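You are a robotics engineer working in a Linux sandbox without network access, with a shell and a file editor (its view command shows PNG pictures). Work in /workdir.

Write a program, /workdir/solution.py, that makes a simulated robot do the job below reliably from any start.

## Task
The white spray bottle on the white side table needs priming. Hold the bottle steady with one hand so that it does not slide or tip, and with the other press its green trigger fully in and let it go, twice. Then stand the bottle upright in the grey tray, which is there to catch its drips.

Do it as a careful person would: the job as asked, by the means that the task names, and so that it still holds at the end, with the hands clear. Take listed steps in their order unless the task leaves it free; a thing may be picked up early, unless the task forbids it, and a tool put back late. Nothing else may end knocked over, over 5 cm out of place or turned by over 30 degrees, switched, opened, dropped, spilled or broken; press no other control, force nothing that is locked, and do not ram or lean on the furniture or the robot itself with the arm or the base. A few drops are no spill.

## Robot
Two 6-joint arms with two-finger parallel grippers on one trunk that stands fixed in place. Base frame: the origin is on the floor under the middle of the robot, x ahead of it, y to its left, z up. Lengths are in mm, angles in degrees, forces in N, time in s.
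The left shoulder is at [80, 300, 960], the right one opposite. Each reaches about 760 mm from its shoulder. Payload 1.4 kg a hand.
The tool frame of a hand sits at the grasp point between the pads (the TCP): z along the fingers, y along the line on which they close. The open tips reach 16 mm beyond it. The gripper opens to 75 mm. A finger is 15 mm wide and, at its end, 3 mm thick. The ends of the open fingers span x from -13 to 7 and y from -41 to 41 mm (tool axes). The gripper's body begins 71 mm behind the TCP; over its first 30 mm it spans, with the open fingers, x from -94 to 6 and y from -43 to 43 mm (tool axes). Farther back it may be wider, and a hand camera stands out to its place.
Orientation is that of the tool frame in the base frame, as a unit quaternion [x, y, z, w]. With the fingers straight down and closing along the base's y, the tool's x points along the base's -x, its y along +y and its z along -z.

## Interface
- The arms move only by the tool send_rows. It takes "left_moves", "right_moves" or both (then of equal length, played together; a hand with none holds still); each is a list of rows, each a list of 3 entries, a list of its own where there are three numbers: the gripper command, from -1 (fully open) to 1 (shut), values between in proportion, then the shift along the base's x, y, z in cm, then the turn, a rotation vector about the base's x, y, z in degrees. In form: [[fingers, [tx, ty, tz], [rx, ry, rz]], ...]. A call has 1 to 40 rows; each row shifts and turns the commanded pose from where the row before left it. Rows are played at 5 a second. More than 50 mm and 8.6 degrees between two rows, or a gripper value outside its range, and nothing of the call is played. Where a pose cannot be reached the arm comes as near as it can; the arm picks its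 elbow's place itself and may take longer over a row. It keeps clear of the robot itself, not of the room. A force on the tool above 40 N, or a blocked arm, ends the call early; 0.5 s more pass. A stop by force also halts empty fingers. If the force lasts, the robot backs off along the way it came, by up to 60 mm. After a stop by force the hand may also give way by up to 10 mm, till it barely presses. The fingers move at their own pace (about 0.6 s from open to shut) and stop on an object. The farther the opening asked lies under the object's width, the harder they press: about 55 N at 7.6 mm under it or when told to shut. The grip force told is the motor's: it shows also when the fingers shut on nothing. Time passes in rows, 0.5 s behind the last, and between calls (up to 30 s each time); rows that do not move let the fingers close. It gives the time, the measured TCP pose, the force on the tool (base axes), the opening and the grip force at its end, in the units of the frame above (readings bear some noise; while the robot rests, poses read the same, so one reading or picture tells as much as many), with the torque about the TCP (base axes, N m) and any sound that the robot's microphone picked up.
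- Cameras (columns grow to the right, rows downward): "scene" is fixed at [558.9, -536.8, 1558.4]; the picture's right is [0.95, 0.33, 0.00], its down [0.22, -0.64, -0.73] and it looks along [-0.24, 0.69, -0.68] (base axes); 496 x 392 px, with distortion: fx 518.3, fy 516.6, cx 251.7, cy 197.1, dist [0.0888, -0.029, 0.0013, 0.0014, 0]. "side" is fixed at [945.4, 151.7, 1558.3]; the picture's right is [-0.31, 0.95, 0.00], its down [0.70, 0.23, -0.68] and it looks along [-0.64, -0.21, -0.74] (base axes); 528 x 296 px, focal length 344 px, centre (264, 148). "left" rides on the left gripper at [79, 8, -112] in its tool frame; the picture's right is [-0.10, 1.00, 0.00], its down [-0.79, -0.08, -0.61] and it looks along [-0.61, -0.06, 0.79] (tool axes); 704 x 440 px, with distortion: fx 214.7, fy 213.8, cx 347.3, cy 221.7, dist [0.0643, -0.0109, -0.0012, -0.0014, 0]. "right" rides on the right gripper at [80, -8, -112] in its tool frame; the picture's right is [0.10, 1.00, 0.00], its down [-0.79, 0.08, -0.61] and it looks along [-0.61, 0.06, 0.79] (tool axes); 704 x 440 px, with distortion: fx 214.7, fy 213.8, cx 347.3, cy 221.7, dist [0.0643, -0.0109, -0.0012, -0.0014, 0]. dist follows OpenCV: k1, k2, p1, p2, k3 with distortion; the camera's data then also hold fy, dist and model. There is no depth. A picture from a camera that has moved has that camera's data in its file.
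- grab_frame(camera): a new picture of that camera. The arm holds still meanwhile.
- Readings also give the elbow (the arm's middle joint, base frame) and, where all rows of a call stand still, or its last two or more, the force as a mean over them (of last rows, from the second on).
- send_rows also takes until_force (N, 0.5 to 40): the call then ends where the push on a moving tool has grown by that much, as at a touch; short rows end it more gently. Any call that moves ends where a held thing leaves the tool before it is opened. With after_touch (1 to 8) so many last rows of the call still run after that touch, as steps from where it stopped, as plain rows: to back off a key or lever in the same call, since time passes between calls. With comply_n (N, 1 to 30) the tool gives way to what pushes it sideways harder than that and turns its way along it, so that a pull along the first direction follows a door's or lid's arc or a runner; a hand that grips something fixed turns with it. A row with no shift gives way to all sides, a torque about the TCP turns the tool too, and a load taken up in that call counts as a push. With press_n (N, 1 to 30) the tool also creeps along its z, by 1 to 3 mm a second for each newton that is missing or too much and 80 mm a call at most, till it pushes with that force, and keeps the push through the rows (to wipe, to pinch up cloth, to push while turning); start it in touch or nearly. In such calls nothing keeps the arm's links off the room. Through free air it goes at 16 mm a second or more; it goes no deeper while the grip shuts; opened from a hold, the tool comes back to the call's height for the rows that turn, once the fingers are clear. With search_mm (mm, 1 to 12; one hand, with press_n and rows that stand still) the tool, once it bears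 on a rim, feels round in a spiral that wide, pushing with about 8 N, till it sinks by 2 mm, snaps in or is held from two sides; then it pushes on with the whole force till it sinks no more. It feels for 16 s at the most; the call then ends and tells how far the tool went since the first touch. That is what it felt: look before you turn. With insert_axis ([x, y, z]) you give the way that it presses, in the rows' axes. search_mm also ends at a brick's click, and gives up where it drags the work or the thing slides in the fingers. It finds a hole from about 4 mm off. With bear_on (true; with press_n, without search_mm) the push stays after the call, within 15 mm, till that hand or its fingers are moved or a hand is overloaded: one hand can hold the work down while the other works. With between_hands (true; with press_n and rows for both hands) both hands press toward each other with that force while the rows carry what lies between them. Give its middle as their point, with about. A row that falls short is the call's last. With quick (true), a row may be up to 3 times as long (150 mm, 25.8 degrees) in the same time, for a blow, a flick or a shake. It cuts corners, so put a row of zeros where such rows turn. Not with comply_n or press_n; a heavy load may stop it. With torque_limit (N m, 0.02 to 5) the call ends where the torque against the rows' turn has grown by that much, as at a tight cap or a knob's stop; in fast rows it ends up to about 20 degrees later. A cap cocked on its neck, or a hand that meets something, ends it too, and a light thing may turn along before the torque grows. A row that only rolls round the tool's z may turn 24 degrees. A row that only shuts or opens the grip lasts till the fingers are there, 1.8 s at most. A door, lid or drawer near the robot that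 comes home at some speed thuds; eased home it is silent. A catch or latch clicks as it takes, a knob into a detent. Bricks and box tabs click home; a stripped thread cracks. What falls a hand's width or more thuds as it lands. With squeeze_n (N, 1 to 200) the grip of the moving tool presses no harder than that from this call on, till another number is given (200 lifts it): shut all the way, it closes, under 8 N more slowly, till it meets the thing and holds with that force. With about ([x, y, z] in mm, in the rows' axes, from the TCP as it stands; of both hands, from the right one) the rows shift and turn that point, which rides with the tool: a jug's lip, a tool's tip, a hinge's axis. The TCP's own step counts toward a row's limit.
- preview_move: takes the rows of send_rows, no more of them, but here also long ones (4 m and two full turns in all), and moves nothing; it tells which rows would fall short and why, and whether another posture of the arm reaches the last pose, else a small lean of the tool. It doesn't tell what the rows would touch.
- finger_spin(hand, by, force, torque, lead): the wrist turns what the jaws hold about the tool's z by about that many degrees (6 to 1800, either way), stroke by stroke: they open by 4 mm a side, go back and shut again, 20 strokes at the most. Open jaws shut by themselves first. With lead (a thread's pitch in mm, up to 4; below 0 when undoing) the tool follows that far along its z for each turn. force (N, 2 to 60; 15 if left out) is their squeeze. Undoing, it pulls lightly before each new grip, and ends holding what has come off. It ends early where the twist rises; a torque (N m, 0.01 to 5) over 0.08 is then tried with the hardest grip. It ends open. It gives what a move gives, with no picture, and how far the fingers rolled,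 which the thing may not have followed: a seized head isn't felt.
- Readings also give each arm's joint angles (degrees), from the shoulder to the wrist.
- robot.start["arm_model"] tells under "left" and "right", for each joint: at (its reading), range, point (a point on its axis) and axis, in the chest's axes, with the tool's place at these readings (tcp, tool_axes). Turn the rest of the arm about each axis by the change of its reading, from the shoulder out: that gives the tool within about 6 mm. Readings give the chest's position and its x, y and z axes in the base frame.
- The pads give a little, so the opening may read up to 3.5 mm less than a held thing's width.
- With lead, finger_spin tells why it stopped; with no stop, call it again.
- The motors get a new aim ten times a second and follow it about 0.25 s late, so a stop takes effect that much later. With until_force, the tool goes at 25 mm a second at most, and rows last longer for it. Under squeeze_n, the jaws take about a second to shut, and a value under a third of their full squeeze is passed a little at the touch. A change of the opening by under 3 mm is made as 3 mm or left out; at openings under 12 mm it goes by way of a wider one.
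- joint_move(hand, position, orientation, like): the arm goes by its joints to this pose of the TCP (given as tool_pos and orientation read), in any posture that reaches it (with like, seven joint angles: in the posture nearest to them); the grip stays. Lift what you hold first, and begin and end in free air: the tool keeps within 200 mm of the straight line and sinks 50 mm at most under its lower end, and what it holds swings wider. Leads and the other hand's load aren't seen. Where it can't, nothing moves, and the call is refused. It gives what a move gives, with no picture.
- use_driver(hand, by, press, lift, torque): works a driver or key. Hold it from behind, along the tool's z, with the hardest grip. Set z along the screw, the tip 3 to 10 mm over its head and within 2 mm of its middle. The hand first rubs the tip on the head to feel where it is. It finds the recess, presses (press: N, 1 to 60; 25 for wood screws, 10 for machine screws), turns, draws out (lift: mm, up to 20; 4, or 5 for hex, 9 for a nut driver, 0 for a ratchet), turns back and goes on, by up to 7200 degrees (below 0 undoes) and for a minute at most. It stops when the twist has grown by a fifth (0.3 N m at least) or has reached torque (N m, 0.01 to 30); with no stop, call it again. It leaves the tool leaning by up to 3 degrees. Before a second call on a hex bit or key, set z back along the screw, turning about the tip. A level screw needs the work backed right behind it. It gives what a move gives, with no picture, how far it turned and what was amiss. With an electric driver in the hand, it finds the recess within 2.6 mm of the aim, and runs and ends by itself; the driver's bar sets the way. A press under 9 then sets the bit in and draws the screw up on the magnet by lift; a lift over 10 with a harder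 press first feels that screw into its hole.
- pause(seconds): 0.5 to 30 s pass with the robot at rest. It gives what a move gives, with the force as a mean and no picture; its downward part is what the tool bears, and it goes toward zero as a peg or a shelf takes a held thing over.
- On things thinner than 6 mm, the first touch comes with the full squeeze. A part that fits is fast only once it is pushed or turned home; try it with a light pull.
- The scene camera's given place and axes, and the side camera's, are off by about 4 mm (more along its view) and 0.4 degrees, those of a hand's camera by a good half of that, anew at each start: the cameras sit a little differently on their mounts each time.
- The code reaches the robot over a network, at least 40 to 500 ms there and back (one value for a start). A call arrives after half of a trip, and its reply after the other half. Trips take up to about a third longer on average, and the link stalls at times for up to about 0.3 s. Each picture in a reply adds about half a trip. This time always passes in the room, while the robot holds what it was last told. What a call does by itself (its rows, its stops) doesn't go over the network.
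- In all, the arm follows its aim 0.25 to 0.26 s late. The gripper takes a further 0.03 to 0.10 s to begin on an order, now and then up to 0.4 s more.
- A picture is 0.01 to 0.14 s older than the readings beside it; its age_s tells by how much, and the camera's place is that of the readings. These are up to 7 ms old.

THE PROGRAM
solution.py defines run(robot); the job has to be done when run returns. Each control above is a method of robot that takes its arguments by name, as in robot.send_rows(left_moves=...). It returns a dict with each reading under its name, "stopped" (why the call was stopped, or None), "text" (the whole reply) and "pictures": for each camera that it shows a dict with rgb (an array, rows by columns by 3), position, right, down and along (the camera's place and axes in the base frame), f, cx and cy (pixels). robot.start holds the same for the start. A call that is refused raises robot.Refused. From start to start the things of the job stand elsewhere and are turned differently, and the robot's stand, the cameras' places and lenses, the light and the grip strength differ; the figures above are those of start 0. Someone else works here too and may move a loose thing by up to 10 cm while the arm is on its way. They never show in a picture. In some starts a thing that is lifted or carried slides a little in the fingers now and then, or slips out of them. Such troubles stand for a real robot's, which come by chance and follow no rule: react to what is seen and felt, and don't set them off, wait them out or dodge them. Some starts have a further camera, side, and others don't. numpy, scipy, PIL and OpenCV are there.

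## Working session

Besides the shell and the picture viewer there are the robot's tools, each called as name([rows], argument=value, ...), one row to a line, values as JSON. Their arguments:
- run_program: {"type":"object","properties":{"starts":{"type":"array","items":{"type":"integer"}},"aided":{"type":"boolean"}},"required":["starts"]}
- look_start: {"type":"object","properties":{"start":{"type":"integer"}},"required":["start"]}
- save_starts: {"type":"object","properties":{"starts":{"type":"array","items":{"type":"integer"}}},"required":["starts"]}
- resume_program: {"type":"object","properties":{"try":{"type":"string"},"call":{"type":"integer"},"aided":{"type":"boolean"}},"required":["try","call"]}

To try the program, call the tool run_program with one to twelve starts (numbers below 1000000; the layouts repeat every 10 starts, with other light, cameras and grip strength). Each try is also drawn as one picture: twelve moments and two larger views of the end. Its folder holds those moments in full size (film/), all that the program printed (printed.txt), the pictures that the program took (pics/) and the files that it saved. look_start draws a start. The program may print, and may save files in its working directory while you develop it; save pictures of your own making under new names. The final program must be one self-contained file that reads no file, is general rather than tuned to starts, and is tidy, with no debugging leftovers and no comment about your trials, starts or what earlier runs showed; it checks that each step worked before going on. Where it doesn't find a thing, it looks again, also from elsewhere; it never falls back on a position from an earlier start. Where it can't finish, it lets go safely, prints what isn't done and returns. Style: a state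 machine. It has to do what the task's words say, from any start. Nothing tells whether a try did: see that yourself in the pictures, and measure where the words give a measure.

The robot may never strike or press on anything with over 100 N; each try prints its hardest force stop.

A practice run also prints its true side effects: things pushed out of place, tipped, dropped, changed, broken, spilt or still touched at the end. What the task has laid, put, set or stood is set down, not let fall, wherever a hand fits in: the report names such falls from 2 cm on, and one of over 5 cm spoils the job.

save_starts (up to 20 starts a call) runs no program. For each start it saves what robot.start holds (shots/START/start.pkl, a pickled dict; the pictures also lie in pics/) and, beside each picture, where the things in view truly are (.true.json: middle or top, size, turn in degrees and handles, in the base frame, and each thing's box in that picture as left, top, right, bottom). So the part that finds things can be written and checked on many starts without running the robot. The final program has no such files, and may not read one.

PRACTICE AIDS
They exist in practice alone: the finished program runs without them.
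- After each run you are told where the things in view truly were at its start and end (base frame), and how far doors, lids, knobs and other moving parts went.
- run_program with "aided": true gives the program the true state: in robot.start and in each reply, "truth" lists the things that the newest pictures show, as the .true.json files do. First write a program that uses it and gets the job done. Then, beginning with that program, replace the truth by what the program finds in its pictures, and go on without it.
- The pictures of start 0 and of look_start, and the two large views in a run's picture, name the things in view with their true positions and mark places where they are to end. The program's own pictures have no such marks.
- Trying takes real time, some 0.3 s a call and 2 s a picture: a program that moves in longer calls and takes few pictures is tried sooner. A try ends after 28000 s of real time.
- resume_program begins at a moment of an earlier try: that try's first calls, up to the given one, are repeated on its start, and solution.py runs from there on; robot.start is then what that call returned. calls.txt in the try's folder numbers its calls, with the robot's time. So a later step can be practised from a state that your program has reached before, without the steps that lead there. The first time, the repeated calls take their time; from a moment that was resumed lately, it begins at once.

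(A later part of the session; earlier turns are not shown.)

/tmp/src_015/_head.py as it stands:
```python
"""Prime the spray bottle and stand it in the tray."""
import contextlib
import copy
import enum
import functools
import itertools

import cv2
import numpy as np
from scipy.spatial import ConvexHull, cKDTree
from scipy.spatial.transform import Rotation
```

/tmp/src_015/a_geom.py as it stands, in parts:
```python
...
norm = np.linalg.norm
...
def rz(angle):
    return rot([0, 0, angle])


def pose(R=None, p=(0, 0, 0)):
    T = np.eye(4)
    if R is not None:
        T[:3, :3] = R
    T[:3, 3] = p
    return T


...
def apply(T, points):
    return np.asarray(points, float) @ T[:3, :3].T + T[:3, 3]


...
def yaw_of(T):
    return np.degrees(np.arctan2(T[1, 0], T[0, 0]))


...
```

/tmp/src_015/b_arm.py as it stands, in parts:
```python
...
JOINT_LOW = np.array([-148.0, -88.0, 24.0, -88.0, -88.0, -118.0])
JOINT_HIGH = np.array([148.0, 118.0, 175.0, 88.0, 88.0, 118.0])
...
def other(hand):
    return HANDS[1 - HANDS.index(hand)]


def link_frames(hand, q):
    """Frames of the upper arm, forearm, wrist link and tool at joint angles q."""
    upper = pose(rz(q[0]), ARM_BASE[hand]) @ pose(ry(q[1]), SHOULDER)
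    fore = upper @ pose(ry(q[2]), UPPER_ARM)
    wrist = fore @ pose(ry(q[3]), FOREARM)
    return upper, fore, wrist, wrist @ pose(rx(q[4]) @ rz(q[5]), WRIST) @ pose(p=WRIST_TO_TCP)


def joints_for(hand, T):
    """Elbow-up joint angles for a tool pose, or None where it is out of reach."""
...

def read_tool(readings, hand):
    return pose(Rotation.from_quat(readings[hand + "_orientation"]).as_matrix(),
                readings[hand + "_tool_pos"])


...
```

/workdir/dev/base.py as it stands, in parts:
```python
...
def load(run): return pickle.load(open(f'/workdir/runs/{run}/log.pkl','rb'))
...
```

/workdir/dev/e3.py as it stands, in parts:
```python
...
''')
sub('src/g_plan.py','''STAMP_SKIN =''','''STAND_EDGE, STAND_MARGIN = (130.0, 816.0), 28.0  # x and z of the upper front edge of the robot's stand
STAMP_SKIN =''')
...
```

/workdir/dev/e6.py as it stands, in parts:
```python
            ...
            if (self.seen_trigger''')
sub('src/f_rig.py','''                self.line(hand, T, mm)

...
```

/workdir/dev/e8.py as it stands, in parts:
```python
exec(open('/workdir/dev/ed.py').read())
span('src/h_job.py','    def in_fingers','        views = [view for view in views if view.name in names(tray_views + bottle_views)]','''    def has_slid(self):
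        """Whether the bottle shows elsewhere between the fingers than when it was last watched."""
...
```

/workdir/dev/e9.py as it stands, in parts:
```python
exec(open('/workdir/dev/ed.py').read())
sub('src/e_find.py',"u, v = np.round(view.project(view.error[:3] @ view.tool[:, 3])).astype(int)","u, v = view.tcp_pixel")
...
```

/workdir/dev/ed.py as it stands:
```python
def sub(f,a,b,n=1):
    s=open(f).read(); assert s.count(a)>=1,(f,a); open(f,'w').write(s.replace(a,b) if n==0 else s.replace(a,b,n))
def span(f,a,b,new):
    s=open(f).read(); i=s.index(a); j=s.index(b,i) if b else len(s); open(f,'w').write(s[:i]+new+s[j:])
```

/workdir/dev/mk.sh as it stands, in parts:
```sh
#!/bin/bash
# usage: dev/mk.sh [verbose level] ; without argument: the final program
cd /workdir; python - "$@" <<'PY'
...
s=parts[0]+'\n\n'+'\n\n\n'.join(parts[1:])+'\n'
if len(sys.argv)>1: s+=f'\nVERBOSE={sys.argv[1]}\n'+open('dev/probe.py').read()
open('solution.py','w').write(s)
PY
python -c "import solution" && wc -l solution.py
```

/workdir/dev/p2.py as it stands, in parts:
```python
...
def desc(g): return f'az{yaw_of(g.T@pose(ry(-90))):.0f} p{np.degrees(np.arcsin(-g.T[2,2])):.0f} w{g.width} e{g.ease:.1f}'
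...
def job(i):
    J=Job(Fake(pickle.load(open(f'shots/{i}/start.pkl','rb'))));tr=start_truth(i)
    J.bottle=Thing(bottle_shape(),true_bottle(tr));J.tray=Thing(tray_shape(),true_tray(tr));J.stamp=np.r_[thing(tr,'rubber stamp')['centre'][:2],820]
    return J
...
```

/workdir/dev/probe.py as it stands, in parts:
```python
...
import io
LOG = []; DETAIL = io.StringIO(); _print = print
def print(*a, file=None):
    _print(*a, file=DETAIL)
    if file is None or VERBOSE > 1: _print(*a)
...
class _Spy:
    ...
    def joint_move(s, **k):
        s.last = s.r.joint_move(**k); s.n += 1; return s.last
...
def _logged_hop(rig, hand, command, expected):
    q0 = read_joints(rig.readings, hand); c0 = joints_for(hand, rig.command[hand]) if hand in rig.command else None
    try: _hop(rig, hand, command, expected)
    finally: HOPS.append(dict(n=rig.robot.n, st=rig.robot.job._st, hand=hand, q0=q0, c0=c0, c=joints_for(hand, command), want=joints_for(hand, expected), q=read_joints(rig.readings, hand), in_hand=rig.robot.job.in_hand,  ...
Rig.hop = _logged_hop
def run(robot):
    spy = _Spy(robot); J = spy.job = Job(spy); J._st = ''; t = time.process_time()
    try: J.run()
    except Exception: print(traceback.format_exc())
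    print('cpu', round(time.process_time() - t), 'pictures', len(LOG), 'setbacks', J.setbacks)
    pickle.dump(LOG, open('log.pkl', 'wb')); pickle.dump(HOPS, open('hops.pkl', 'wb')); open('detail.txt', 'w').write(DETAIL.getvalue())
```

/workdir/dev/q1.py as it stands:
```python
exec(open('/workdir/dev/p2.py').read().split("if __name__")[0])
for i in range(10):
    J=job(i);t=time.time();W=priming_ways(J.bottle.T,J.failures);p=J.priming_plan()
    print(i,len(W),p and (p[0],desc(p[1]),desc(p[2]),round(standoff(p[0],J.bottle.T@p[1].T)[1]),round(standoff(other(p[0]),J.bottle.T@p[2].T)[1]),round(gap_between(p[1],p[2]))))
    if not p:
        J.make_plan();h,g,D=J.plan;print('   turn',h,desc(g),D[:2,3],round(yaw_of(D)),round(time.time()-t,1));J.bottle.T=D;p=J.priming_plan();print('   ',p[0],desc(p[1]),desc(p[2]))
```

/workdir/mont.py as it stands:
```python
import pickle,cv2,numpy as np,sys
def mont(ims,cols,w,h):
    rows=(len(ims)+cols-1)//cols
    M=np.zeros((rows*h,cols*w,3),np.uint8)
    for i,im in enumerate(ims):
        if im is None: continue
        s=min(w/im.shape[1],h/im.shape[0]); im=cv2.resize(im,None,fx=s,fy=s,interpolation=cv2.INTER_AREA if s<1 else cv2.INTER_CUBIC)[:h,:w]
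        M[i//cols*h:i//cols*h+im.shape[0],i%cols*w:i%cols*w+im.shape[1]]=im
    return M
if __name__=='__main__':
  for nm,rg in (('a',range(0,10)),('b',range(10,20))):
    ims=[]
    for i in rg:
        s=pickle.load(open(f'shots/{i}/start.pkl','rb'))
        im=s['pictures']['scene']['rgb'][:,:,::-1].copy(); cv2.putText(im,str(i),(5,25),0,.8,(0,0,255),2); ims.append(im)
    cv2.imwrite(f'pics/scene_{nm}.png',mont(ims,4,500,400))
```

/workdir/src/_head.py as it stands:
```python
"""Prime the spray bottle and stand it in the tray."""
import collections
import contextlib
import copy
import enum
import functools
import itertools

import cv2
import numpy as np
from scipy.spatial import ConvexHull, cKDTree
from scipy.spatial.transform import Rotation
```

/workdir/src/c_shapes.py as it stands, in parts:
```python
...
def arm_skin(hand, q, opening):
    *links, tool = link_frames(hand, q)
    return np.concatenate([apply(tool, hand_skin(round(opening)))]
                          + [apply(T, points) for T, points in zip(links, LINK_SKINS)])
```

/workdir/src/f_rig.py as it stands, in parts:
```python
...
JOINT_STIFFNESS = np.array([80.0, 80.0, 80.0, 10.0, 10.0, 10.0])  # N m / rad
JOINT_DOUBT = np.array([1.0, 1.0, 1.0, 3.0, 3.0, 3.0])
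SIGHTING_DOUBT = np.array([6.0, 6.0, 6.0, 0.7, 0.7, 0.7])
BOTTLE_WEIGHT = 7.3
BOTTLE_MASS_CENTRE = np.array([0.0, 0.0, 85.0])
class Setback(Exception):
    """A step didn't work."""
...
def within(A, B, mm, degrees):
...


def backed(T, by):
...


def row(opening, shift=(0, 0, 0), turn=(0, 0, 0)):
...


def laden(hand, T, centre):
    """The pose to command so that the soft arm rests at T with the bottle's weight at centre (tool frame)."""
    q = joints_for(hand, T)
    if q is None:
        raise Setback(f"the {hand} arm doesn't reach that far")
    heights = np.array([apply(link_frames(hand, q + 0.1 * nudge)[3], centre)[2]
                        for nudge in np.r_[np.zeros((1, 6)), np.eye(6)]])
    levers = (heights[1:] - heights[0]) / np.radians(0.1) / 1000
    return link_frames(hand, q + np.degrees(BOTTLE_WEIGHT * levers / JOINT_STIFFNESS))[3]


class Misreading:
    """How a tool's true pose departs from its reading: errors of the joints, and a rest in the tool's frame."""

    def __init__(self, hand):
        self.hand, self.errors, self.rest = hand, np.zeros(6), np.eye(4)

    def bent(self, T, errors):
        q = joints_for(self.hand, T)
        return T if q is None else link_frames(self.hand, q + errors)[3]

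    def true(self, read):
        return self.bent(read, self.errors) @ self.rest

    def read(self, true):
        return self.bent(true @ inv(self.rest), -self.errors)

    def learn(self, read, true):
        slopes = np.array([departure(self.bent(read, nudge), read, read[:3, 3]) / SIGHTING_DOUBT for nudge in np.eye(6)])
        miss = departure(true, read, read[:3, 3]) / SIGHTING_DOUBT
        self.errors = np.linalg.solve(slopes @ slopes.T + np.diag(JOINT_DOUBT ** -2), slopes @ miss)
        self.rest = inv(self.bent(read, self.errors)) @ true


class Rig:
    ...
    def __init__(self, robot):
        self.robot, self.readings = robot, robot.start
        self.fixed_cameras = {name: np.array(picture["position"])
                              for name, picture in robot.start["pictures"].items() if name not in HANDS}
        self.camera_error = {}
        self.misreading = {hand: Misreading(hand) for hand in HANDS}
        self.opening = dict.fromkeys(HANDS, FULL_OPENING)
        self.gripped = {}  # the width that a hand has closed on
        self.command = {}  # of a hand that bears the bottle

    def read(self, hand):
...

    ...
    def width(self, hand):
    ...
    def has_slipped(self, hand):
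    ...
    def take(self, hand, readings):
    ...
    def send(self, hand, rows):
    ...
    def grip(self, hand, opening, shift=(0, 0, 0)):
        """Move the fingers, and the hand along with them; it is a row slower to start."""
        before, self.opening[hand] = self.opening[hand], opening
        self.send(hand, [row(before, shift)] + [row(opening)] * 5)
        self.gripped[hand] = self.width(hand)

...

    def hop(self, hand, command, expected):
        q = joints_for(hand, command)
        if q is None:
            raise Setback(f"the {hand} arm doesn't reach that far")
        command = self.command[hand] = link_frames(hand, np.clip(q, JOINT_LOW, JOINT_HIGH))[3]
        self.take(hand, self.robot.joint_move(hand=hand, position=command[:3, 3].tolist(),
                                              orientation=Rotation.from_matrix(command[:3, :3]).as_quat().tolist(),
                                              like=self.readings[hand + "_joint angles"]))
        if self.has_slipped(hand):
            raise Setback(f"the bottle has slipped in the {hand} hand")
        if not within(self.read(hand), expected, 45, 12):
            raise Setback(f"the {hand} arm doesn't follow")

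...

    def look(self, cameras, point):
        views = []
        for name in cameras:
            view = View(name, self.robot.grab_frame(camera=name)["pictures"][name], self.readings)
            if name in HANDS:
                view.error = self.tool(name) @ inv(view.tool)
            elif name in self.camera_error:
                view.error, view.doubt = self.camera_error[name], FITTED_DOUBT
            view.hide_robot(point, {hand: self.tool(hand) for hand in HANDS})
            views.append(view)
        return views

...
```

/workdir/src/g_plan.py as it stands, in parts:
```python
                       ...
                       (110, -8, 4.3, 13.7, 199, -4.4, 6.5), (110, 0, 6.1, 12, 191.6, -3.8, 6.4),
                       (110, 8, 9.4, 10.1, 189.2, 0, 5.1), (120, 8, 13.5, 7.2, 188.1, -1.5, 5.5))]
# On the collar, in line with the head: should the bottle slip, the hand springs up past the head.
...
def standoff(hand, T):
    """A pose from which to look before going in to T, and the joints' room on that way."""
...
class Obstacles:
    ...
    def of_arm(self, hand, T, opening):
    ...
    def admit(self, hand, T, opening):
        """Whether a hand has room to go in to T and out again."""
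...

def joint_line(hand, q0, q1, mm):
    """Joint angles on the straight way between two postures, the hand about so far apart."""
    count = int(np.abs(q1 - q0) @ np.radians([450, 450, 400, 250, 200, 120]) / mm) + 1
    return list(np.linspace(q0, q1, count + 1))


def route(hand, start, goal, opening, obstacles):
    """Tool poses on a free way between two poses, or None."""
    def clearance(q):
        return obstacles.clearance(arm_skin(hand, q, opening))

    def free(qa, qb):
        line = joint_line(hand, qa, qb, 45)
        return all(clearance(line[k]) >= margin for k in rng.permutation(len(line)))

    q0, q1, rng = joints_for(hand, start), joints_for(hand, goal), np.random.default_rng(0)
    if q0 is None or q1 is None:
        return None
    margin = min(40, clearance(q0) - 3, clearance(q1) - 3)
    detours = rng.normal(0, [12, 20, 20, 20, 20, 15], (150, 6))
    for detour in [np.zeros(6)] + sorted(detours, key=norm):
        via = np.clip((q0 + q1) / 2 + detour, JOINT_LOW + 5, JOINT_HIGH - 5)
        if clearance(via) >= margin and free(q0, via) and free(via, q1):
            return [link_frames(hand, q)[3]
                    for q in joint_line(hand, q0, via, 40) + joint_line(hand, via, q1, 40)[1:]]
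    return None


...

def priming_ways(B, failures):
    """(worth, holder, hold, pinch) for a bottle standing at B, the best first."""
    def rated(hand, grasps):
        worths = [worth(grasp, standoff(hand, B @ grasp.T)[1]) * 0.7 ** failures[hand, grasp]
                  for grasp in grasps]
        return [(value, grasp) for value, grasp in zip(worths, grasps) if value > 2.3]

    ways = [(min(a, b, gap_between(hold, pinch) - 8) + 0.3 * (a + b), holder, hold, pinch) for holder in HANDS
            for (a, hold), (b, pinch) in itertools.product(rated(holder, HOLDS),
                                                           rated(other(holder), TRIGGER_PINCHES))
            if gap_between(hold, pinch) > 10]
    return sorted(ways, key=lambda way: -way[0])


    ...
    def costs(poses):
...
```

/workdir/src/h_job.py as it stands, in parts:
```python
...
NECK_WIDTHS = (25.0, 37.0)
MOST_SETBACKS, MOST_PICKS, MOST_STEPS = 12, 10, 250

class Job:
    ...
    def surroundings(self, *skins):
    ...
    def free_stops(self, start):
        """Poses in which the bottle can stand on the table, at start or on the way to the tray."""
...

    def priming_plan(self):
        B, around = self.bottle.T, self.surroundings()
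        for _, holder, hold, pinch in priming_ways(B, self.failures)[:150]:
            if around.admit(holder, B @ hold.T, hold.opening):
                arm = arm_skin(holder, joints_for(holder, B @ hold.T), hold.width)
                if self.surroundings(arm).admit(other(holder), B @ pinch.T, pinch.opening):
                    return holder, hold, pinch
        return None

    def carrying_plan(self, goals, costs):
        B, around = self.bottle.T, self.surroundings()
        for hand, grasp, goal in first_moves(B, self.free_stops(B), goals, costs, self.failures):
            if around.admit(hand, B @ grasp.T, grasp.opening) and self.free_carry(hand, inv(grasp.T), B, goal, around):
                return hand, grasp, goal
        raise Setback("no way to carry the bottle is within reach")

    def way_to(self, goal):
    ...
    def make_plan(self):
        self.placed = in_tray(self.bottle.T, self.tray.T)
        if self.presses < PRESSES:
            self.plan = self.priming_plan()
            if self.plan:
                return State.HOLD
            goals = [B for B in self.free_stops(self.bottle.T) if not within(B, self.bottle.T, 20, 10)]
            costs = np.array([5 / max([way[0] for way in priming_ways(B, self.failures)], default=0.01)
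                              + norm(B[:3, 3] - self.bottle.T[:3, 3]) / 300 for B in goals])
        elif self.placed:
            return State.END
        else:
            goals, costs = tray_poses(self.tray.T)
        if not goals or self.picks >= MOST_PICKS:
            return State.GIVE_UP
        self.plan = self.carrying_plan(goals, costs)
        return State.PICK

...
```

```bash
cd /workdir && cat > dev/q8.py <<'E'
exec(open('/workdir/dev/p2.py').read().split("if __name__")[0])
L=load('024_start27');e=[x for x in L if x['n']>101][0]
J=job(7);J.bottle.T=e['B'];print(e['B'][:3,3],yaw_of(e['B']));B=J.bottle.T;around=J.surroundings()
for w,h,hold,pinch in priming_ways(B,J.failures)[:6]:
    arm=arm_skin(h,joints_for(h,B@hold.T),hold.width);a2=J.surroundings(arm)
    print(round(w,1),h,desc(hold),desc(pinch),[round(around.of_arm(h,T,66)) for T in(B@hold.T,standoff(h,B@hold.T)[0])],[round(a2.of_arm(other(h),T,75)) for T in(B@pinch.T,backed(B@pinch.T,40),backed(B@pinch.T,75),standoff(other(h),B@pinch.T)[0])])
for y in range(-135,100,15):
    J.bottle.T=pose(rz(y),(358,-113.8,820));W=priming_ways(J.bottle.T,J.failures);p=J.priming_plan();print(y,len(W),W and round(W[0][0],1),p and (p[0],desc(p[1]),desc(p[2])))
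E
python dev/q8.py
```

```text
[ 365.9 -106.8  820. ] -104.60077680883421
9.1 left az0 p30 w56 e8.5 az105 p8 w30 e4.1 [1, 60] [14, 25, 38, 60]
9.1 left az0 p25 w56 e8.4 az105 p8 w30 e4.1 [1, 60] [16, 22, 37, 60]
8.7 left az0 p20 w56 e8.3 az105 p8 w30 e4.1 [0, 60] [16, 26, 41, 60]
8.7 left az0 p30 w56 e8.5 az110 p8 w30 e4.7 [1, 60] [13, 26, 40, 60]
8.7 left az0 p25 w56 e8.4 az110 p8 w30 e4.7 [1, 60] [15, 23, 40, 60]
8.3 left az0 p20 w56 e8.3 az110 p8 w30 e4.7 [0, 60] [16, 26, 44, 60]
-135 28 10.3 ('right', 'az180 p38 w23 e5.0', 'az110 p-0 w30 e6.2')
-120 4 8.3 ('right', 'az180 p30 w23 e5.0', 'az95 p-4 w30 e4.5')
-105 21 10.1 ('left', 'az0 p20 w23 e5.0', 'az105 p-0 w30 e5.6')
-90 16 8.2 None
-75 19 8.2 ('left', 'az0 p30 w56 e8.5', 'az120 p8 w30 e5.5')
-60 19 9.8 ('left', 'az0 p30 w56 e8.5', 'az120 p8 w30 e5.5')
-45 29 9.2 ('left', 'az0 p30 w56 e8.5', 'az105 p8 w30 e4.1')
-30 11 6.5 ('left', 'az0 p30 w56 e8.5', 'az95 p-0 w30 e3.6')
-15 0 [] None
0 33 8.4 ('right', 'az0 p30 w56 e8.5', 'az-100 p-4 w30 e5.4')
15 54 10.5 ('right', 'az0 p30 w23 e5.0', 'az-105 p-0 w30 e5.6')
30 58 10.8 ('right', 'az0 p30 w23 e5.0', 'az-110 p-0 w30 e6.2')
45 58 10.7 ('right', 'az0 p30 w23 e5.0', 'az-110 p-0 w30 e6.2')
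60 74 12.1 ('right', 'az0 p30 w56 e8.5', 'az-110 p-0 w30 e6.2')
75 51 12.5 ('right', 'az0 p30 w56 e8.5', 'az-110 p-0 w30 e6.2')
90 0 [] None
```

```bash
cd /workdir && ls shots/*/pics/*side.png | wc -l; ls -d shots/* | wc -l; cat > /tmp/e.py <<'E'
exec(open('dev/ed.py').read())
g='src/g_plan.py'
sub(g,'(110, 8, 9.4, 10.1, 189.2, 0, 5.1), (120, 8, 13.5, 7.2, 188.1, -1.5, 5.5))]','(110, 8, 9.4, 10.1, 189.2, 0, 5.1))]')
sub(g,'def priming_ways(B, failures):','def priming_ways(B, failures, around):')
sub(g,'''        return [(value, grasp) for value, grasp in zip(worths, grasps) if value > 2.3]
''','''        return [(value, grasp) for value, grasp in zip(worths, grasps)
                if value > 2.3 and around.admit(hand, B @ grasp.T, grasp.opening)]
''')
h='src/h_job.py'
span(h,'    def priming_plan','    def carrying_plan','''    def priming_plan(self):
        B = self.bottle.T
        for _, holder, hold, pinch in priming_ways(B, self.failures, self.surroundings()):
            arm = arm_skin(holder, joints_for(holder, B @ hold.T), hold.width)
            if self.surroundings(arm).admit(other(holder), B @ pinch.T, pinch.opening):
                return holder, hold, pinch
        return None

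    def priming_places(self):
        """Poses in which the hands get at the bottle in many good ways, and what each costs."""
        around, start = self.surroundings(), self.bottle.T
        places = [B for B in self.free_stops(start) if not within(B, start, 20, 10)]
        worths = np.array([sum(way[0] for way in priming_ways(B, self.failures, around)[:15]) for B in places])
        return places, 80 / (worths + 0.1) + [norm(B[:3, 3] - start[:3, 3]) / 300 for B in places]

''')
span(h,'            goals = [B for B in self.free_stops(self.bottle.T) if not within','        elif self.placed','''            goals, costs = self.priming_places()
''')
sub(h,'MOST_SETBACKS, MOST_PICKS, MOST_STEPS = 12, 10, 250','MOST_SETBACKS, MOST_PICKS, MOST_STEPS = 20, 16, 400')
f='src/f_rig.py'
sub(f,'''        self.send(hand, [row(before, shift)] + [row(opening)] * 5)''','''        self.send(hand, [row(before, shift)] * any(shift) + [row(opening)] * 5)''')
sub('dev/q1.py','priming_ways(J.bottle.T,J.failures)','priming_ways(J.bottle.T,J.failures,J.surroundings())')
E
python /tmp/e.py; python dev/q1.py
```

```text
20
20
0 66 ('right', 'az0 p30 w23 e5.0', 'az-110 p-0 w30 e6.2', 44, 31, 16)
1 0 None
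   turn right az0 p20 w30 e9.0 [ 393.8 -132.3] 58 30.5
    right az0 p30 w56 e8.5 az-110 p-0 w30 e6.2
2 61 ('right', 'az0 p20 w23 e5.0', 'az-95 p-8 w30 e5.1', 68, 19, 20)
3 18 ('right', 'az180 p38 w23 e5.0', 'az110 p-0 w30 e6.2', 27, 32, 17)
4 15 ('left', 'az0 p30 w56 e8.5', 'az95 p-0 w30 e3.6', 50, 13, 14)
5 18 ('right', 'az180 p38 w23 e5.0', 'az110 p-0 w30 e6.2', 20, 35, 17)
6 30 ('right', 'az180 p38 w23 e5.0', 'az110 p-0 w30 e6.2', 28, 33, 17)
7 0 None
   turn left az0 p30 w30 e9.0 [ 355.8 -113.4] -45 19.2
    left az0 p30 w56 e8.5 az105 p8 w30 e4.1
8 27 ('left', 'az0 p30 w56 e8.5', 'az95 p-0 w30 e3.6', 43, 16, 14)
9 12 ('right', 'az180 p38 w23 e5.0', 'az110 p-0 w30 e6.2', 27, 31, 17)
```

```bash
cd /workdir && cat > dev/h2.py <<'E'
exec(open('/workdir/dev/base.py').read())
def sag(hand,q,centre):
    T=link_frames(hand,q)[3];return joints_for(hand,laden(hand,T,centre))-q
D={}
for run in sorted(glob.glob('runs/02[34]_*')):
    H=pickle.load(open(f'{run}/hops.pkl','rb'))
    for h in H:
        if h['st'] not in('carry','take_aim') or h['in_hand'] is None: continue
        try: s=sag(h['hand'],h['q'],apply(h['in_hand'],BOTTLE_MASS_CENTRE))
        except Exception: continue
        D.setdefault((run[5:],h['hand']),[]).append(np.r_[h['c']-h['q'],s,h['q']-h['q0'],h['want']-h['q0']])
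np.set_printoptions(precision=2)
for k,v in D.items():
    v=np.array(v);out=''
    if len(v)<14: continue
    for j in range(6):
        r=v[:,j]-v[:,6+j];m=v[:,12+j];p,n=r[m>.25],r[m<-.25]
        out+=f' |{np.median(p) if len(p)>1 else np.nan:5.1f}{np.median(n) if len(n)>1 else np.nan:5.1f}'
    print(k[0][2:],k[1][0],len(v),out,'sag',np.round(v[:,7:10].mean(0),1))
E
python dev/h2.py
```

```text
3_start1 r 41  |  0.3 -0.2 |  0.9 -1.2 |  0.5 -0.8 |  1.1  4.5 | -0.7 -1.0 |  0.1  0.7 sag [-2.9 -2.5 -9.4]
3_start2 r 16  |  nan  nan |  0.8  nan |  nan -0.9 |  0.3  nan |  nan -0.2 |  nan  0.2 sag [ -3.1  -2.5 -10.4]
3_start3 l 17  |  0.1  nan |  0.7 -1.5 |  nan -0.9 | -0.2 -0.5 |  0.4  nan | -0.2  nan sag [-3.2 -2.4 -9. ]
3_start7 l 17  |  0.2  nan |  nan -1.1 |  0.4 -0.7 | -0.6 -1.4 |  0.4 -0.4 |  0.2 -0.2 sag [-2.4 -2.3 -8.1]
4_start20 l 23  |  0.1  nan |  0.7 -1.2 |  0.5 -0.9 |  1.1  0.2 |  0.6  nan |  0.2 -1.3 sag [-2.9 -2.4 -8.9]
4_start21 r 30  |  0.2 -0.3 |  0.5 -0.7 |  0.7 -0.8 |  1.6 -0.0 |  nan -0.3 |  nan -0.1 sag [-2.7 -2.5 -9.3]
4_start22 r 20  |  nan  nan |  0.8  nan | -0.1 -1.0 |  0.6 -0.8 |  0.0 -0.1 |  0.3  0.0 sag [ -3.3  -2.6 -10.5]
4_start23 l 19  |  0.1  nan |  0.8  nan |  nan -1.0 | -0.1 -1.3 |  0.2  nan |  0.2  nan sag [-3.2 -2.4 -9.2]
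4_start24 l 20  |  0.1  nan |  0.7  nan |  0.5 -0.9 |  1.2  0.2 |  0.6  nan | -0.0 -0.5 sag [-3.  -2.4 -8.4]
4_start26 l 25  |  0.1  nan |  0.6 -1.3 |  0.2 -0.9 | -0.5  5.0 |  0.3  nan |  0.7  nan sag [-3.2 -2.4 -8.8]
4_start27 l 41  |  0.2 -0.2 |  0.6 -1.1 |  0.3 -1.2 | -0.8 -1.5 |  0.1 -0.5 |  0.7 -0.1 sag [-2.5 -2.2 -7.5]
4_start28 r 19  |  nan -0.2 |  0.6  nan |  nan -0.9 | -1.7 -1.9 |  1.0 -0.3 | -0.7 -0.4 sag [-3.  -2.2 -7.4]
4_start29 r 20  |  nan -0.2 |  0.6  nan |  nan -1.0 |  0.1  nan |  nan -0.5 | -0.5 -0.7 sag [ -3.1  -2.5 -10. ]
```

```bash
cd /workdir && cat > dev/h3.py <<'E'
exec(open('/workdir/dev/h2.py').read().split("D={}")[0])
runs=[pickle.load(open(f'{run}/hops.pkl','rb')) for run in sorted(glob.glob('runs/02[34]_*'))]
for H in runs:
    for h in H:
        try: h['s']=sag(h['hand'],h['q'],apply(h['in_hand'],BOTTLE_MASS_CENTRE))
        except Exception: h['s']=None
def ev(P,gain=1,show=False):
  E=[];O=[];Q=[]
  for H in runs:
    trim=np.array([0,-.2,-.2,0,0,0.])
    for h in H:
        if h['s'] is None: continue
        if h['st']=='lift': trim=np.array([0,-.2,-.2,0,0,0.])
        free=h['c']-h['s']-trim;pred=np.clip(h['q0'],free-P,free+P)
        Z=lambda q:apply(link_frames(h['hand'],q)[3]@h['in_hand'],[0,0,0])
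        if h['st'] in('carry','take_aim') and abs(h['q'][3]-pred[3])<4: E.append(Z(h['q'])-Z(pred));O.append(Z(h['q'])-Z(h['want']));Q.append(h['q']-pred)
        ex=h['c']-h['q']-h['s'];m=h['q']-h['q0']
        if abs(h['q'][3]-pred[3])<4: trim=trim+gain*(np.where(abs(m)>.15,ex-P*np.sign(m),np.clip(trim,ex-P,ex+P))-trim)
  if show: print('old z',np.percentile(np.array(O)[:,2],[0,2,10,50,90,98,100]),'xy',np.percentile(norm(np.array(O)[:,:2],axis=1),[50,90,98]))
  print(P,gain,'z',np.percentile(np.array(E)[:,2],[0,2,10,50,90,98,100]),'xy',np.percentile(norm(np.array(E)[:,:2],axis=1),[50,90,98]),np.std(Q,0))
np.set_printoptions(precision=2)
P=np.array([.2,.9,.65,.5,.35,.3]);ev(P,1,True);ev(P,.6);ev(P*.85,1);ev(P*.85,.6);ev(P*1.1,.6)
E
python dev/h3.py
```

```text
old z [-14.55  -9.71  -5.3    0.39   6.83  18.72  30.04] xy [1.9  4.6  8.49]
[0.2  0.9  0.65 0.5  0.35 0.3 ] 1 z [-20.31  -8.39  -3.45   0.01   4.02   9.88  49.6 ] xy [1.92 4.16 9.73] [0.12 0.29 0.36 0.54 0.35 0.34]
[0.2  0.9  0.65 0.5  0.35 0.3 ] 0.6 z [-15.67  -7.3   -2.81   0.08   3.08  11.53  42.35] xy [ 1.79  3.8  11.3 ] [0.11 0.25 0.31 0.53 0.35 0.32]
[0.17 0.77 0.55 0.42 0.3  0.26] 1 z [-19.67  -8.74  -3.78   0.08   4.27  10.42  49.98] xy [1.91 4.37 9.04] [0.12 0.3  0.36 0.53 0.35 0.33]
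[0.17 0.77 0.55 0.42 0.3  0.26] 0.6 z [-15.06  -6.88  -3.16   0.11   4.08  12.99  43.81] xy [ 1.74  3.92 10.95] [0.11 0.26 0.31 0.53 0.35 0.31]
[0.22 0.99 0.72 0.55 0.39 0.33] 0.6 z [-16.08  -7.78  -2.71   0.1    3.05  10.8   41.37] xy [ 1.79  3.83 11.25] [0.11 0.25 0.31 0.54 0.35 0.32]
```

```bash
cd /workdir && cat > /tmp/e.py <<'E'
exec(open('dev/ed.py').read())
f='src/f_rig.py'
sub(f,'JOINT_DOUBT =','''JOINT_PLAY = np.array([0.2, 0.9, 0.65, 0.5, 0.35, 0.3])  # by how much friction holds a joint back
JOINT_DOUBT =''')
span(f,'def laden(hand','class Misreading','''def posture(hand, T):
    q = joints_for(hand, T)
    if q is None:
        raise Setback(f"the {hand} arm doesn't reach that far")
    return q


def sag(hand, q, centre):
    """By how much the soft joints give under the bottle's weight, which acts at centre (tool frame)."""
    heights = np.array([apply(link_frames(hand, q + 0.1 * nudge)[3], centre)[2]
                        for nudge in np.r_[np.zeros((1, 6)), np.eye(6)]])
    levers = (heights[1:] - heights[0]) / np.radians(0.1) / 1000
    return np.degrees(BOTTLE_WEIGHT * levers / JOINT_STIFFNESS)


def laden(hand, T, centre):
    """The pose to command so that the arm rests at T with the bottle in its hand."""
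    q = posture(hand, T)
    return link_frames(hand, q + sag(hand, q, centre))[3]


''')
span(f,'    def hop(self','    def look(','''    def hop(self, hand, q, expected):
        self.command[hand] = np.clip(q, JOINT_LOW, JOINT_HIGH)
        T = link_frames(hand, self.command[hand])[3]
        self.take(hand, self.robot.joint_move(hand=hand, position=T[:3, 3].tolist(),
                                              orientation=Rotation.from_matrix(T[:3, :3]).as_quat().tolist(),
                                              like=self.readings[hand + "_joint angles"]))
        if self.has_slipped(hand):
            raise Setback(f"the bottle has slipped in the {hand} hand")
        if not within(self.read(hand), expected, 45, 12):
            raise Setback(f"the {hand} arm doesn't follow")

    def bear(self, hand, centre):
        """Take up the bottle's weight, which acts at centre; with None, hand it over to what it stands on."""
        T = self.read(hand)
        q = posture(hand, T)
        self.trim = np.zeros(6)
        for step in joint_line(self.command.get(hand, q), q if centre is None else q + sag(hand, q, centre), 25)[1:]:
            self.hop(hand, step, T)
        if centre is None:
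            self.command.clear()

    def convey(self, hand, path, centre):
        """Lead a laden hand from where it is along true poses, making up for sag and friction."""
        def excess(q):
            return self.command.get(hand, q) - q - sag(hand, q, centre)

        for T in map(self.misreading[hand].read, path[1:]):
            before, wanted = posture(hand, self.read(hand)), posture(hand, T)
            self.trim = np.clip(self.trim, excess(before) - 1.2 * JOINT_PLAY, excess(before) + 1.2 * JOINT_PLAY)
            push = JOINT_PLAY * np.clip((wanted - before) / 0.3, -1, 1)
            self.hop(hand, wanted + sag(hand, wanted, centre) + self.trim + push, T)
            after = posture(hand, self.read(hand))
            self.trim += 0.6 * (abs(after - before) > 0.15) * (excess(after) - JOINT_PLAY * np.sign(after - before)
                                                               - self.trim)

''')
sub(f,'''        self.command = {}  # of a hand that bears the bottle
''','''        self.command = {}  # joint angles commanded to a hand that bears the bottle
        self.trim = np.zeros(6)  # what its joints give beyond the expected sag
''')
g='src/g_plan.py'
s=open(g).read();i=s.index('def joint_line');j=s.index('def route');fn=s[i:j];open(g,'w').write((s[:i]+s[j:]).replace('joint_line(hand, ','joint_line('))
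sub('src/b_arm.py','def read_tool(',fn.replace('joint_line(hand, ','joint_line(')+'def read_tool(')
p='dev/probe.py'
sub(p,"c0 = joints_for(hand, rig.command[hand]) if hand in rig.command else None","c0 = rig.command.get(hand)")
sub(p,"c=joints_for(hand, command)","c=np.clip(command, JOINT_LOW, JOINT_HIGH), w=rig.width(hand)")
sub(p,"    spy = _Spy(robot); J =","    spy = _Spy(robot)\n    if NO_SIDE: spy.start = dict(robot.start, pictures={k: v for k, v in robot.start['pictures'].items() if k != 'side'})\n    J =")
sub(p,"LOG = []; DETAIL","NO_SIDE = globals().get('NO_SIDE', False)\nLOG = []; DETAIL")
sub('dev/mk.sh',"s+=f'\\nVERBOSE={sys.argv[1]}\\n'","s+=f'\\nVERBOSE={sys.argv[1]}\\nNO_SIDE={len(sys.argv)>2}\\n'")
E
python /tmp/e.py; grep -n "joint_line\|laden(" src/*; dev/mk.sh 1 noside; grep -n "^NO_SIDE" solution.py
```

```text
src/b_arm.py:55:def joint_line(q0, q1, mm):
src/f_rig.py:53:def laden(hand, T, centre):
src/f_rig.py:170:        for step in joint_line(self.command.get(hand, q), q if centre is None else q + sag(hand, q, centre), 25)[1:]:
src/g_plan.py:91:        line = joint_line(qa, qb, 45)
src/g_plan.py:103:                    for q in joint_line(q0, via, 40) + joint_line(via, q1, 40)[1:]]
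src/g_plan.py:134:    command = laden(hand, lifted, apply(inv(grasp.T), BOTTLE_MASS_CENTRE))
src/g_plan.py:189:    fine = [borne(link_frames(hand, q)[3] @ in_hand, tray) for q in joint_line(*ends, 6)]
src/g_plan.py:195:    if joint_room(hand, *tools) < 0 or joint_room(hand, *[laden(hand, T, centre) for T in tools]) < -2:
1685 solution.py
1602:NO_SIDE=True
1609:NO_SIDE = globals().get('NO_SIDE', False)
```

run_program(starts=[30,31,32,33,34,35,36,37,38,39], aided=true)

```text
start 30: the program ran to its end; ended at 349 s after 224 calls; force stops 0; side effects: none; picture: runs/025_start30/film.png
truly, at the start (base frame, mm): spray bottle middle [418.0, -116.0, 955.0], turned -151.0 degrees; spray bottle trigger middle [450.0, -98.0, 1045.0], turned to -0.0 degrees (shut 0.0, open 20.0); housing tray top [575.0, 103.0, 823.0], turned -50.0 degrees; rubber stamp middle [621.0, 240.0, 859.0], turned -90.0 degrees; housing tray middle [575.0, 103.0, 834.0], turned -50.0 degrees; workpiece pallet middle [582.0, 590.0, 823.0], turned -90.0 degrees
truly, at the end (base frame, mm): spray bottle middle [578.0, 102.0, 958.0], turned 130.0 degrees; spray bottle trigger middle [602.0, 74.0, 1048.0], turned to -0.0 degrees (shut 0.0, open 20.0); housing tray top [575.0, 103.0, 823.0], turned -50.0 degrees; rubber stamp middle [621.0, 240.0, 859.0], turned -90.0 degrees; housing tray middle [575.0, 103.0, 834.0], turned -50.0 degrees
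truly, parts that move: spray bottle trigger turns from 0 (shut) to 20 (open) degrees: -0 at the start, -0 to 20 on the way, -0 at the end
#7 plan right az0/p30/w23 az-110/p-0/w30
#62 plan right az0/p20/w30 (array([ 413.6, -123.2,  820. ]), -1)
#125 plan left az0/p20/w30 (array([572.5,  98.8, 823. ]), -50)
Done: the bottle is primed and stands in the tray.
cpu 95 pictures 90 setbacks 0

start 31: the program ran to its end; ended at 487 s after 308 calls; force stops 0; side effects: none; picture: runs/025_start31/film.png
truly, at the start (base frame, mm): spray bottle middle [396.0, -133.0, 955.0], turned 163.0 degrees; spray bottle trigger middle [432.0, -143.0, 1045.0], turned to -0.0 degrees (shut 0.0, open 20.0); housing tray top [436.0, 220.0, 823.0], turned -90.0 degrees; housing tray middle [436.0, 220.0, 834.0], turned -90.0 degrees; rubber stamp middle [586.0, 240.0, 859.0], turned -90.0 degrees; workpiece pallet middle [532.0, 590.0, 823.0], turned -90.0 degrees
truly, at the end (base frame, mm): spray bottle middle [439.0, 227.0, 958.0], turned -99.0 degrees; spray bottle trigger middle [445.0, 264.0, 1048.0], turned to -0.0 degrees (shut 0.0, open 20.0); housing tray top [436.0, 220.0, 823.0], turned -90.0 degrees; housing tray middle [436.0, 220.0, 834.0], turned -90.0 degrees; rubber stamp middle [586.0, 240.0, 859.0], turned -90.0 degrees
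truly, parts that move: spray bottle trigger turns from 0 (shut) to 20 (open) degrees: -0 at the start, -0 to 20 on the way, -0 at the end
#7 plan right az0/p20/w30 (array([ 388.7, -126.9,  820. ]), 58)
#102 plan right az0/p30/w56 az-110/p-0/w30
#157 plan right az0/p20/w30 (array([432. , 222.1, 823.1]), 82)
Done: the bottle is primed and stands in the tray.
cpu 144 pictures 144 setbacks 0

start 32: the program ran to its end; ended at 211 s after 134 calls; force stops 0; side effects: none; picture: runs/025_start32/film.png
truly, at the start (base frame, mm): spray bottle middle [541.0, -108.0, 955.0], turned -169.0 degrees; spray bottle trigger middle [577.0, -100.0, 1045.0], turned to -0.0 degrees (shut 0.0, open 20.0); housing tray top [692.0, 35.0, 823.0], turned 34.0 degrees; rubber stamp middle [718.0, 204.0, 859.0], turned -90.0 degrees; housing tray middle [692.0, 35.0, 834.0], turned 34.0 degrees; workpiece pallet middle [632.0, 640.0, 823.0], turned -90.0 degrees
truly, at the end (base frame, mm): spray bottle middle [695.0, 39.0, 958.0], turned -146.0 degrees; spray bottle trigger middle [726.0, 59.0, 1048.0], turned to -0.0 degrees (shut 0.0, open 20.0); housing tray top [692.0, 35.0, 823.0], turned 34.0 degrees
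truly, parts that move: spray bottle trigger turns from 0 (shut) to 20 (open) degrees: -0 at the start, -0 to 20 on the way, -0 at the end
#7 plan right az0/p20/w23 az-95/p-8/w30
#54 plan right az0/p-0/w30 (array([689.2,  32.2, 823. ]), 34)
Done: the bottle is primed and stands in the tray.
cpu 47 pictures 54 setbacks 0

start 33: the program ran to its end; ended at 303 s after 238 calls; force stops 0; side effects: none; picture: runs/025_start33/film.png
truly, at the start (base frame, mm): spray bottle middle [478.0, 0.0, 955.0], turned 54.0 degrees; spray bottle trigger middle [456.0, -30.0, 1045.0], turned to -0.0 degrees (shut 0.0, open 20.0); housing tray top [711.0, 109.0, 823.0], turned -31.0 degrees; rubber stamp middle [718.0, 337.0, 859.0], turned -90.0 degrees; housing tray middle [711.0, 109.0, 834.0], turned -31.0 degrees; workpiece pallet middle [632.0, 640.0, 823.0], turned -90.0 degrees
truly, at the end (base frame, mm): spray bottle middle [709.0, 110.0, 958.0], turned -31.0 degrees; spray bottle trigger middle [677.0, 129.0, 1048.0], turned to -0.0 degrees (shut 0.0, open 20.0); housing tray top [711.0, 109.0, 823.0], turned -31.0 degrees
truly, parts that move: spray bottle trigger turns from 0 (shut) to 20 (open) degrees: -0 at the start, -0 to 20 on the way, -0 at the end
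#7 plan right az180/p38/w23 az110/p-0/w30
#66 plan right az180/p8/w30 (array([547.3,  27.9, 820. ]), -171)
#136 plan left az180/p8/w30 (array([707.1, 106.3, 822.9]), 149)
Done: the bottle is primed and stands in the tray.
cpu 77 pictures 99 setbacks 0

start 34: the program ran to its end; ended at 457 s after 241 calls; force stops 0; side effects: none; picture: runs/025_start34/film.png
truly, at the start (base frame, mm): spray bottle middle [418.0, -95.0, 955.0], turned 154.0 degrees; spray bottle trigger middle [451.0, -111.0, 1045.0], turned to -0.0 degrees (shut 0.0, open 20.0); housing tray top [585.0, 37.0, 823.0], turned 108.0 degrees; rubber stamp middle [592.0, 190.0, 859.0], turned -90.0 degrees; workpiece pallet middle [582.0, 540.0, 823.0], turned -90.0 degrees; housing tray middle [585.0, 37.0, 834.0], turned 108.0 degrees
truly, at the end (base frame, mm): spray bottle middle [586.0, 34.0, 958.0], turned 108.0 degrees; spray bottle trigger middle [597.0, -1.0, 1048.0], turned to -0.0 degrees (shut 0.0, open 20.0); housing tray top [585.0, 37.0, 823.0], turned 108.0 degrees; rubber stamp middle [592.0, 190.0, 859.0], turned -90.0 degrees
truly, parts that move: spray bottle trigger turns from 0 (shut) to 20 (open) degrees: -0 at the start, -0 to 20 on the way, -0 at the end
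#7 plan left az0/p30/w56 az95/p-0/w30
#54 plan left az0/p20/w30 (array([586.5,  34.1, 823.1]), -72)
LIFT: the bottle has slipped in the left hand
#85 plan left az0/p20/w30 (array([583.8,  34. , 823.1]), -72)
LIFT: the left arm stopped (stopped (left hand): the held thing left the tool; the commanded pose is now the measured one)
#118 plan left az0/p20/w30 (array([581.5,  33.2, 823.1]), -72)
CARRY: the bottle has slipped in the left hand
#155 plan left az0/p20/w30 (array([579.4,  32.5, 823.2]), -72)
Done: the bottle is primed and stands in the tray.
cpu 88 pictures 82 setbacks 3

start 35: the program ran to its end; ended at 326 s after 208 calls; force stops 0; side effects: none; picture: runs/025_start35/film.png
truly, at the start (base frame, mm): spray bottle middle [444.0, -97.0, 955.0], turned 53.0 degrees; spray bottle trigger middle [422.0, -126.0, 1045.0], turned to -0.0 degrees (shut 0.0, open 20.0); housing tray top [601.0, -83.0, 823.0], turned 42.0 degrees; housing tray middle [601.0, -83.0, 834.0], turned 42.0 degrees; rubber stamp middle [668.0, 152.0, 859.0], turned -90.0 degrees; workpiece pallet middle [582.0, 590.0, 823.0], turned -90.0 degrees
truly, at the end (base frame, mm): spray bottle middle [603.0, -86.0, 958.0], turned 43.0 degrees; spray bottle trigger middle [575.0, -111.0, 1048.0], turned to -0.0 degrees (shut 0.0, open 20.0); housing tray top [601.0, -83.0, 823.0], turned 42.0 degrees
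truly, parts that move: spray bottle trigger turns from 0 (shut) to 20 (open) degrees: -0 at the start, -0 to 20 on the way, -0 at the end
#7 plan right az180/p38/w23 az110/p-0/w30
#55 plan right az180/p8/w30 (array([601. , -84.5, 823. ]), -138)
LIFT: the bottle has slipped in the right hand
#92 plan right az180/p8/w30 (array([602. , -84.2, 823. ]), -138)
CARRY: the right arm stopped (stopped (right hand): the held thing left the tool; the commanded pose is now the measured one)
#132 plan right az180/p8/w30 (array([600.9, -84.4, 823. ]), -138)
Done: the bottle is primed and stands in the tray.
cpu 67 pictures 75 setbacks 2

start 36: the program ran to its end; ended at 536 s after 361 calls; force stops 0; side effects: none; picture: runs/025_start36/film.png
truly, at the start (base frame, mm): spray bottle middle [419.0, -94.0, 955.0], turned 41.0 degrees; spray bottle trigger middle [392.0, -118.0, 1045.0], turned to -0.0 degrees (shut 0.0, open 20.0); housing tray top [671.0, 127.0, 823.0], turned 92.0 degrees; rubber stamp middle [714.0, 240.0, 859.0], turned -90.0 degrees; housing tray middle [671.0, 127.0, 834.0], turned 92.0 degrees; workpiece pallet middle [582.0, 590.0, 823.0], turned -90.0 degrees
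truly, at the end (base frame, mm): spray bottle middle [671.0, 120.0, 958.0], turned -74.0 degrees; spray bottle trigger middle [661.0, 155.0, 1048.0], turned to -0.0 degrees (shut 0.0, open 20.0); housing tray top [667.0, 121.0, 823.0], turned 93.0 degrees
truly, parts that move: spray bottle trigger turns from 0 (shut) to 20 (open) degrees: -0 at the start, -0 to 20 on the way, -0 at the end
#7 plan right az180/p38/w23 az110/p-0/w30
#58 plan right az180/p8/w30 (array([497.6, -24.3, 820. ]), 177)
LIFT: the bottle has slipped in the right hand
#87 plan right az180/p8/w30 (array([493.9, -25.6, 820. ]), 177)
LIFT: the bottle has slipped in the right hand
#114 plan right az180/p8/w30 (array([489.6, -27.7, 820. ]), 177)
LIFT: the bottle has slipped in the right hand
#142 plan right az180/p8/w30 (array([485.4, -29.4, 820. ]), 176)
#208 plan left az180/p8/w30 (array([668.1, 131.7, 824.4]), 110)
CARRY: the left arm doesn't reach that far
LOWER: the bottle doesn't stand flat
Done: the bottle is primed and stands in the tray.
cpu 150 pictures 142 setbacks 5

start 37: the program ran to its end; ended at 331 s after 195 calls; force stops 0; side effects: none; picture: runs/025_start37/film.png
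truly, at the start (base frame, mm): spray bottle middle [358.0, -114.0, 955.0], turned 165.0 degrees; spray bottle trigger middle [394.0, -123.0, 1045.0], turned to -0.0 degrees (shut 0.0, open 20.0); housing tray top [440.0, 47.0, 823.0], turned 154.0 degrees; rubber stamp middle [583.0, 190.0, 859.0], turned -90.0 degrees; housing tray middle [440.0, 47.0, 834.0], turned 154.0 degrees; workpiece pallet middle [532.0, 540.0, 823.0], turned -90.0 degrees; cylinder housing middle [698.0, 606.0, 825.0], turned -90.0 degrees
truly, at the end (base frame, mm): spray bottle middle [445.0, 46.0, 958.0], turned 154.0 degrees; spray bottle trigger middle [477.0, 30.0, 1048.0], turned to -0.0 degrees (shut 0.0, open 20.0); housing tray top [440.0, 47.0, 823.0], turned 154.0 degrees; housing tray middle [440.0, 47.0, 834.0], turned 154.0 degrees; rubber stamp middle [583.0, 190.0, 859.0], turned -90.0 degrees
truly, parts that move: spray bottle trigger turns from 0 (shut) to 20 (open) degrees: -0 at the start, -0 to 20 on the way, -0 at the end
#7 plan left az0/p30/w30 (array([ 353.3, -115.6,  820. ]), -45)
LIFT: the bottle has slipped in the left hand
#50 plan right az0/p30/w56 az-90/p-4/w30
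#112 plan left az0/p30/w30 (array([439.4,  43.6, 822. ]), -26)
Done: the bottle is primed and stands in the tray.
cpu 93 pictures 72 setbacks 1

start 38: the program ran to its end; ended at 287 s after 166 calls; force stops 0; side effects: none; picture: runs/025_start38/film.png
truly, at the start (base frame, mm): spray bottle middle [415.0, -46.0, 955.0], turned 160.0 degrees; spray bottle trigger middle [450.0, -58.0, 1045.0], turned to -0.0 degrees (shut 0.0, open 20.0); housing tray top [627.0, -29.0, 823.0], turned 59.0 degrees; rubber stamp middle [618.0, 145.0, 859.0], turned -90.0 degrees; workpiece pallet middle [532.0, 590.0, 823.0], turned -90.0 degrees; housing tray middle [627.0, -29.0, 834.0], turned 59.0 degrees
truly, at the end (base frame, mm): spray bottle middle [625.0, -26.0, 958.0], turned -121.0 degrees; spray bottle trigger middle [644.0, 5.0, 1048.0], turned to -0.0 degrees (shut 0.0, open 20.0); housing tray top [627.0, -29.0, 823.0], turned 59.0 degrees; rubber stamp middle [618.0, 145.0, 859.0], turned -90.0 degrees
truly, parts that move: spray bottle trigger turns from 0 (shut) to 20 (open) degrees: -0 at the start, -0 to 20 on the way, -0 at the end
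#7 plan left az0/p30/w56 az95/p-0/w30
#57 plan right az0/p10/w30 (array([633.1, -22.3, 823.1]), 59)
Done: the bottle is primed and stands in the tray.
cpu 68 pictures 72 setbacks 0

start 39: the program ran to its end; ended at 308 s after 196 calls; force stops 0; side effects: none; picture: runs/025_start39/film.png
truly, at the start (base frame, mm): spray bottle middle [476.0, -34.0, 955.0], turned 13.0 degrees; spray bottle trigger middle [440.0, -42.0, 1045.0], turned to -0.0 degrees (shut 0.0, open 20.0); housing tray top [702.0, -47.0, 823.0], turned 49.0 degrees; workpiece pallet middle [582.0, 540.0, 823.0], turned -90.0 degrees; rubber stamp middle [719.0, 190.0, 859.0], turned -90.0 degrees; housing tray middle [702.0, -47.0, 834.0], turned 49.0 degrees
truly, at the end (base frame, mm): spray bottle middle [699.0, -47.0, 958.0], turned 50.0 degrees; spray bottle trigger middle [675.0, -75.0, 1048.0], turned to -0.0 degrees (shut 0.0, open 20.0); housing tray top [702.0, -47.0, 823.0], turned 49.0 degrees
truly, parts that move: spray bottle trigger turns from 0 (shut) to 20 (open) degrees: -0 at the start, -0 to 20 on the way, -0 at the end
#7 plan right az180/p38/w23 az110/p-0/w30
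#62 plan right az180/p-0/w30 (array([705.3, -46.4, 823.1]), -130)
LIFT: the bottle has slipped in the right hand
#102 plan right az180/p-0/w30 (array([699.6, -47.2, 823.6]), -131)
Done: the bottle is primed and stands in the tray.
cpu 76 pictures 77 setbacks 1
```

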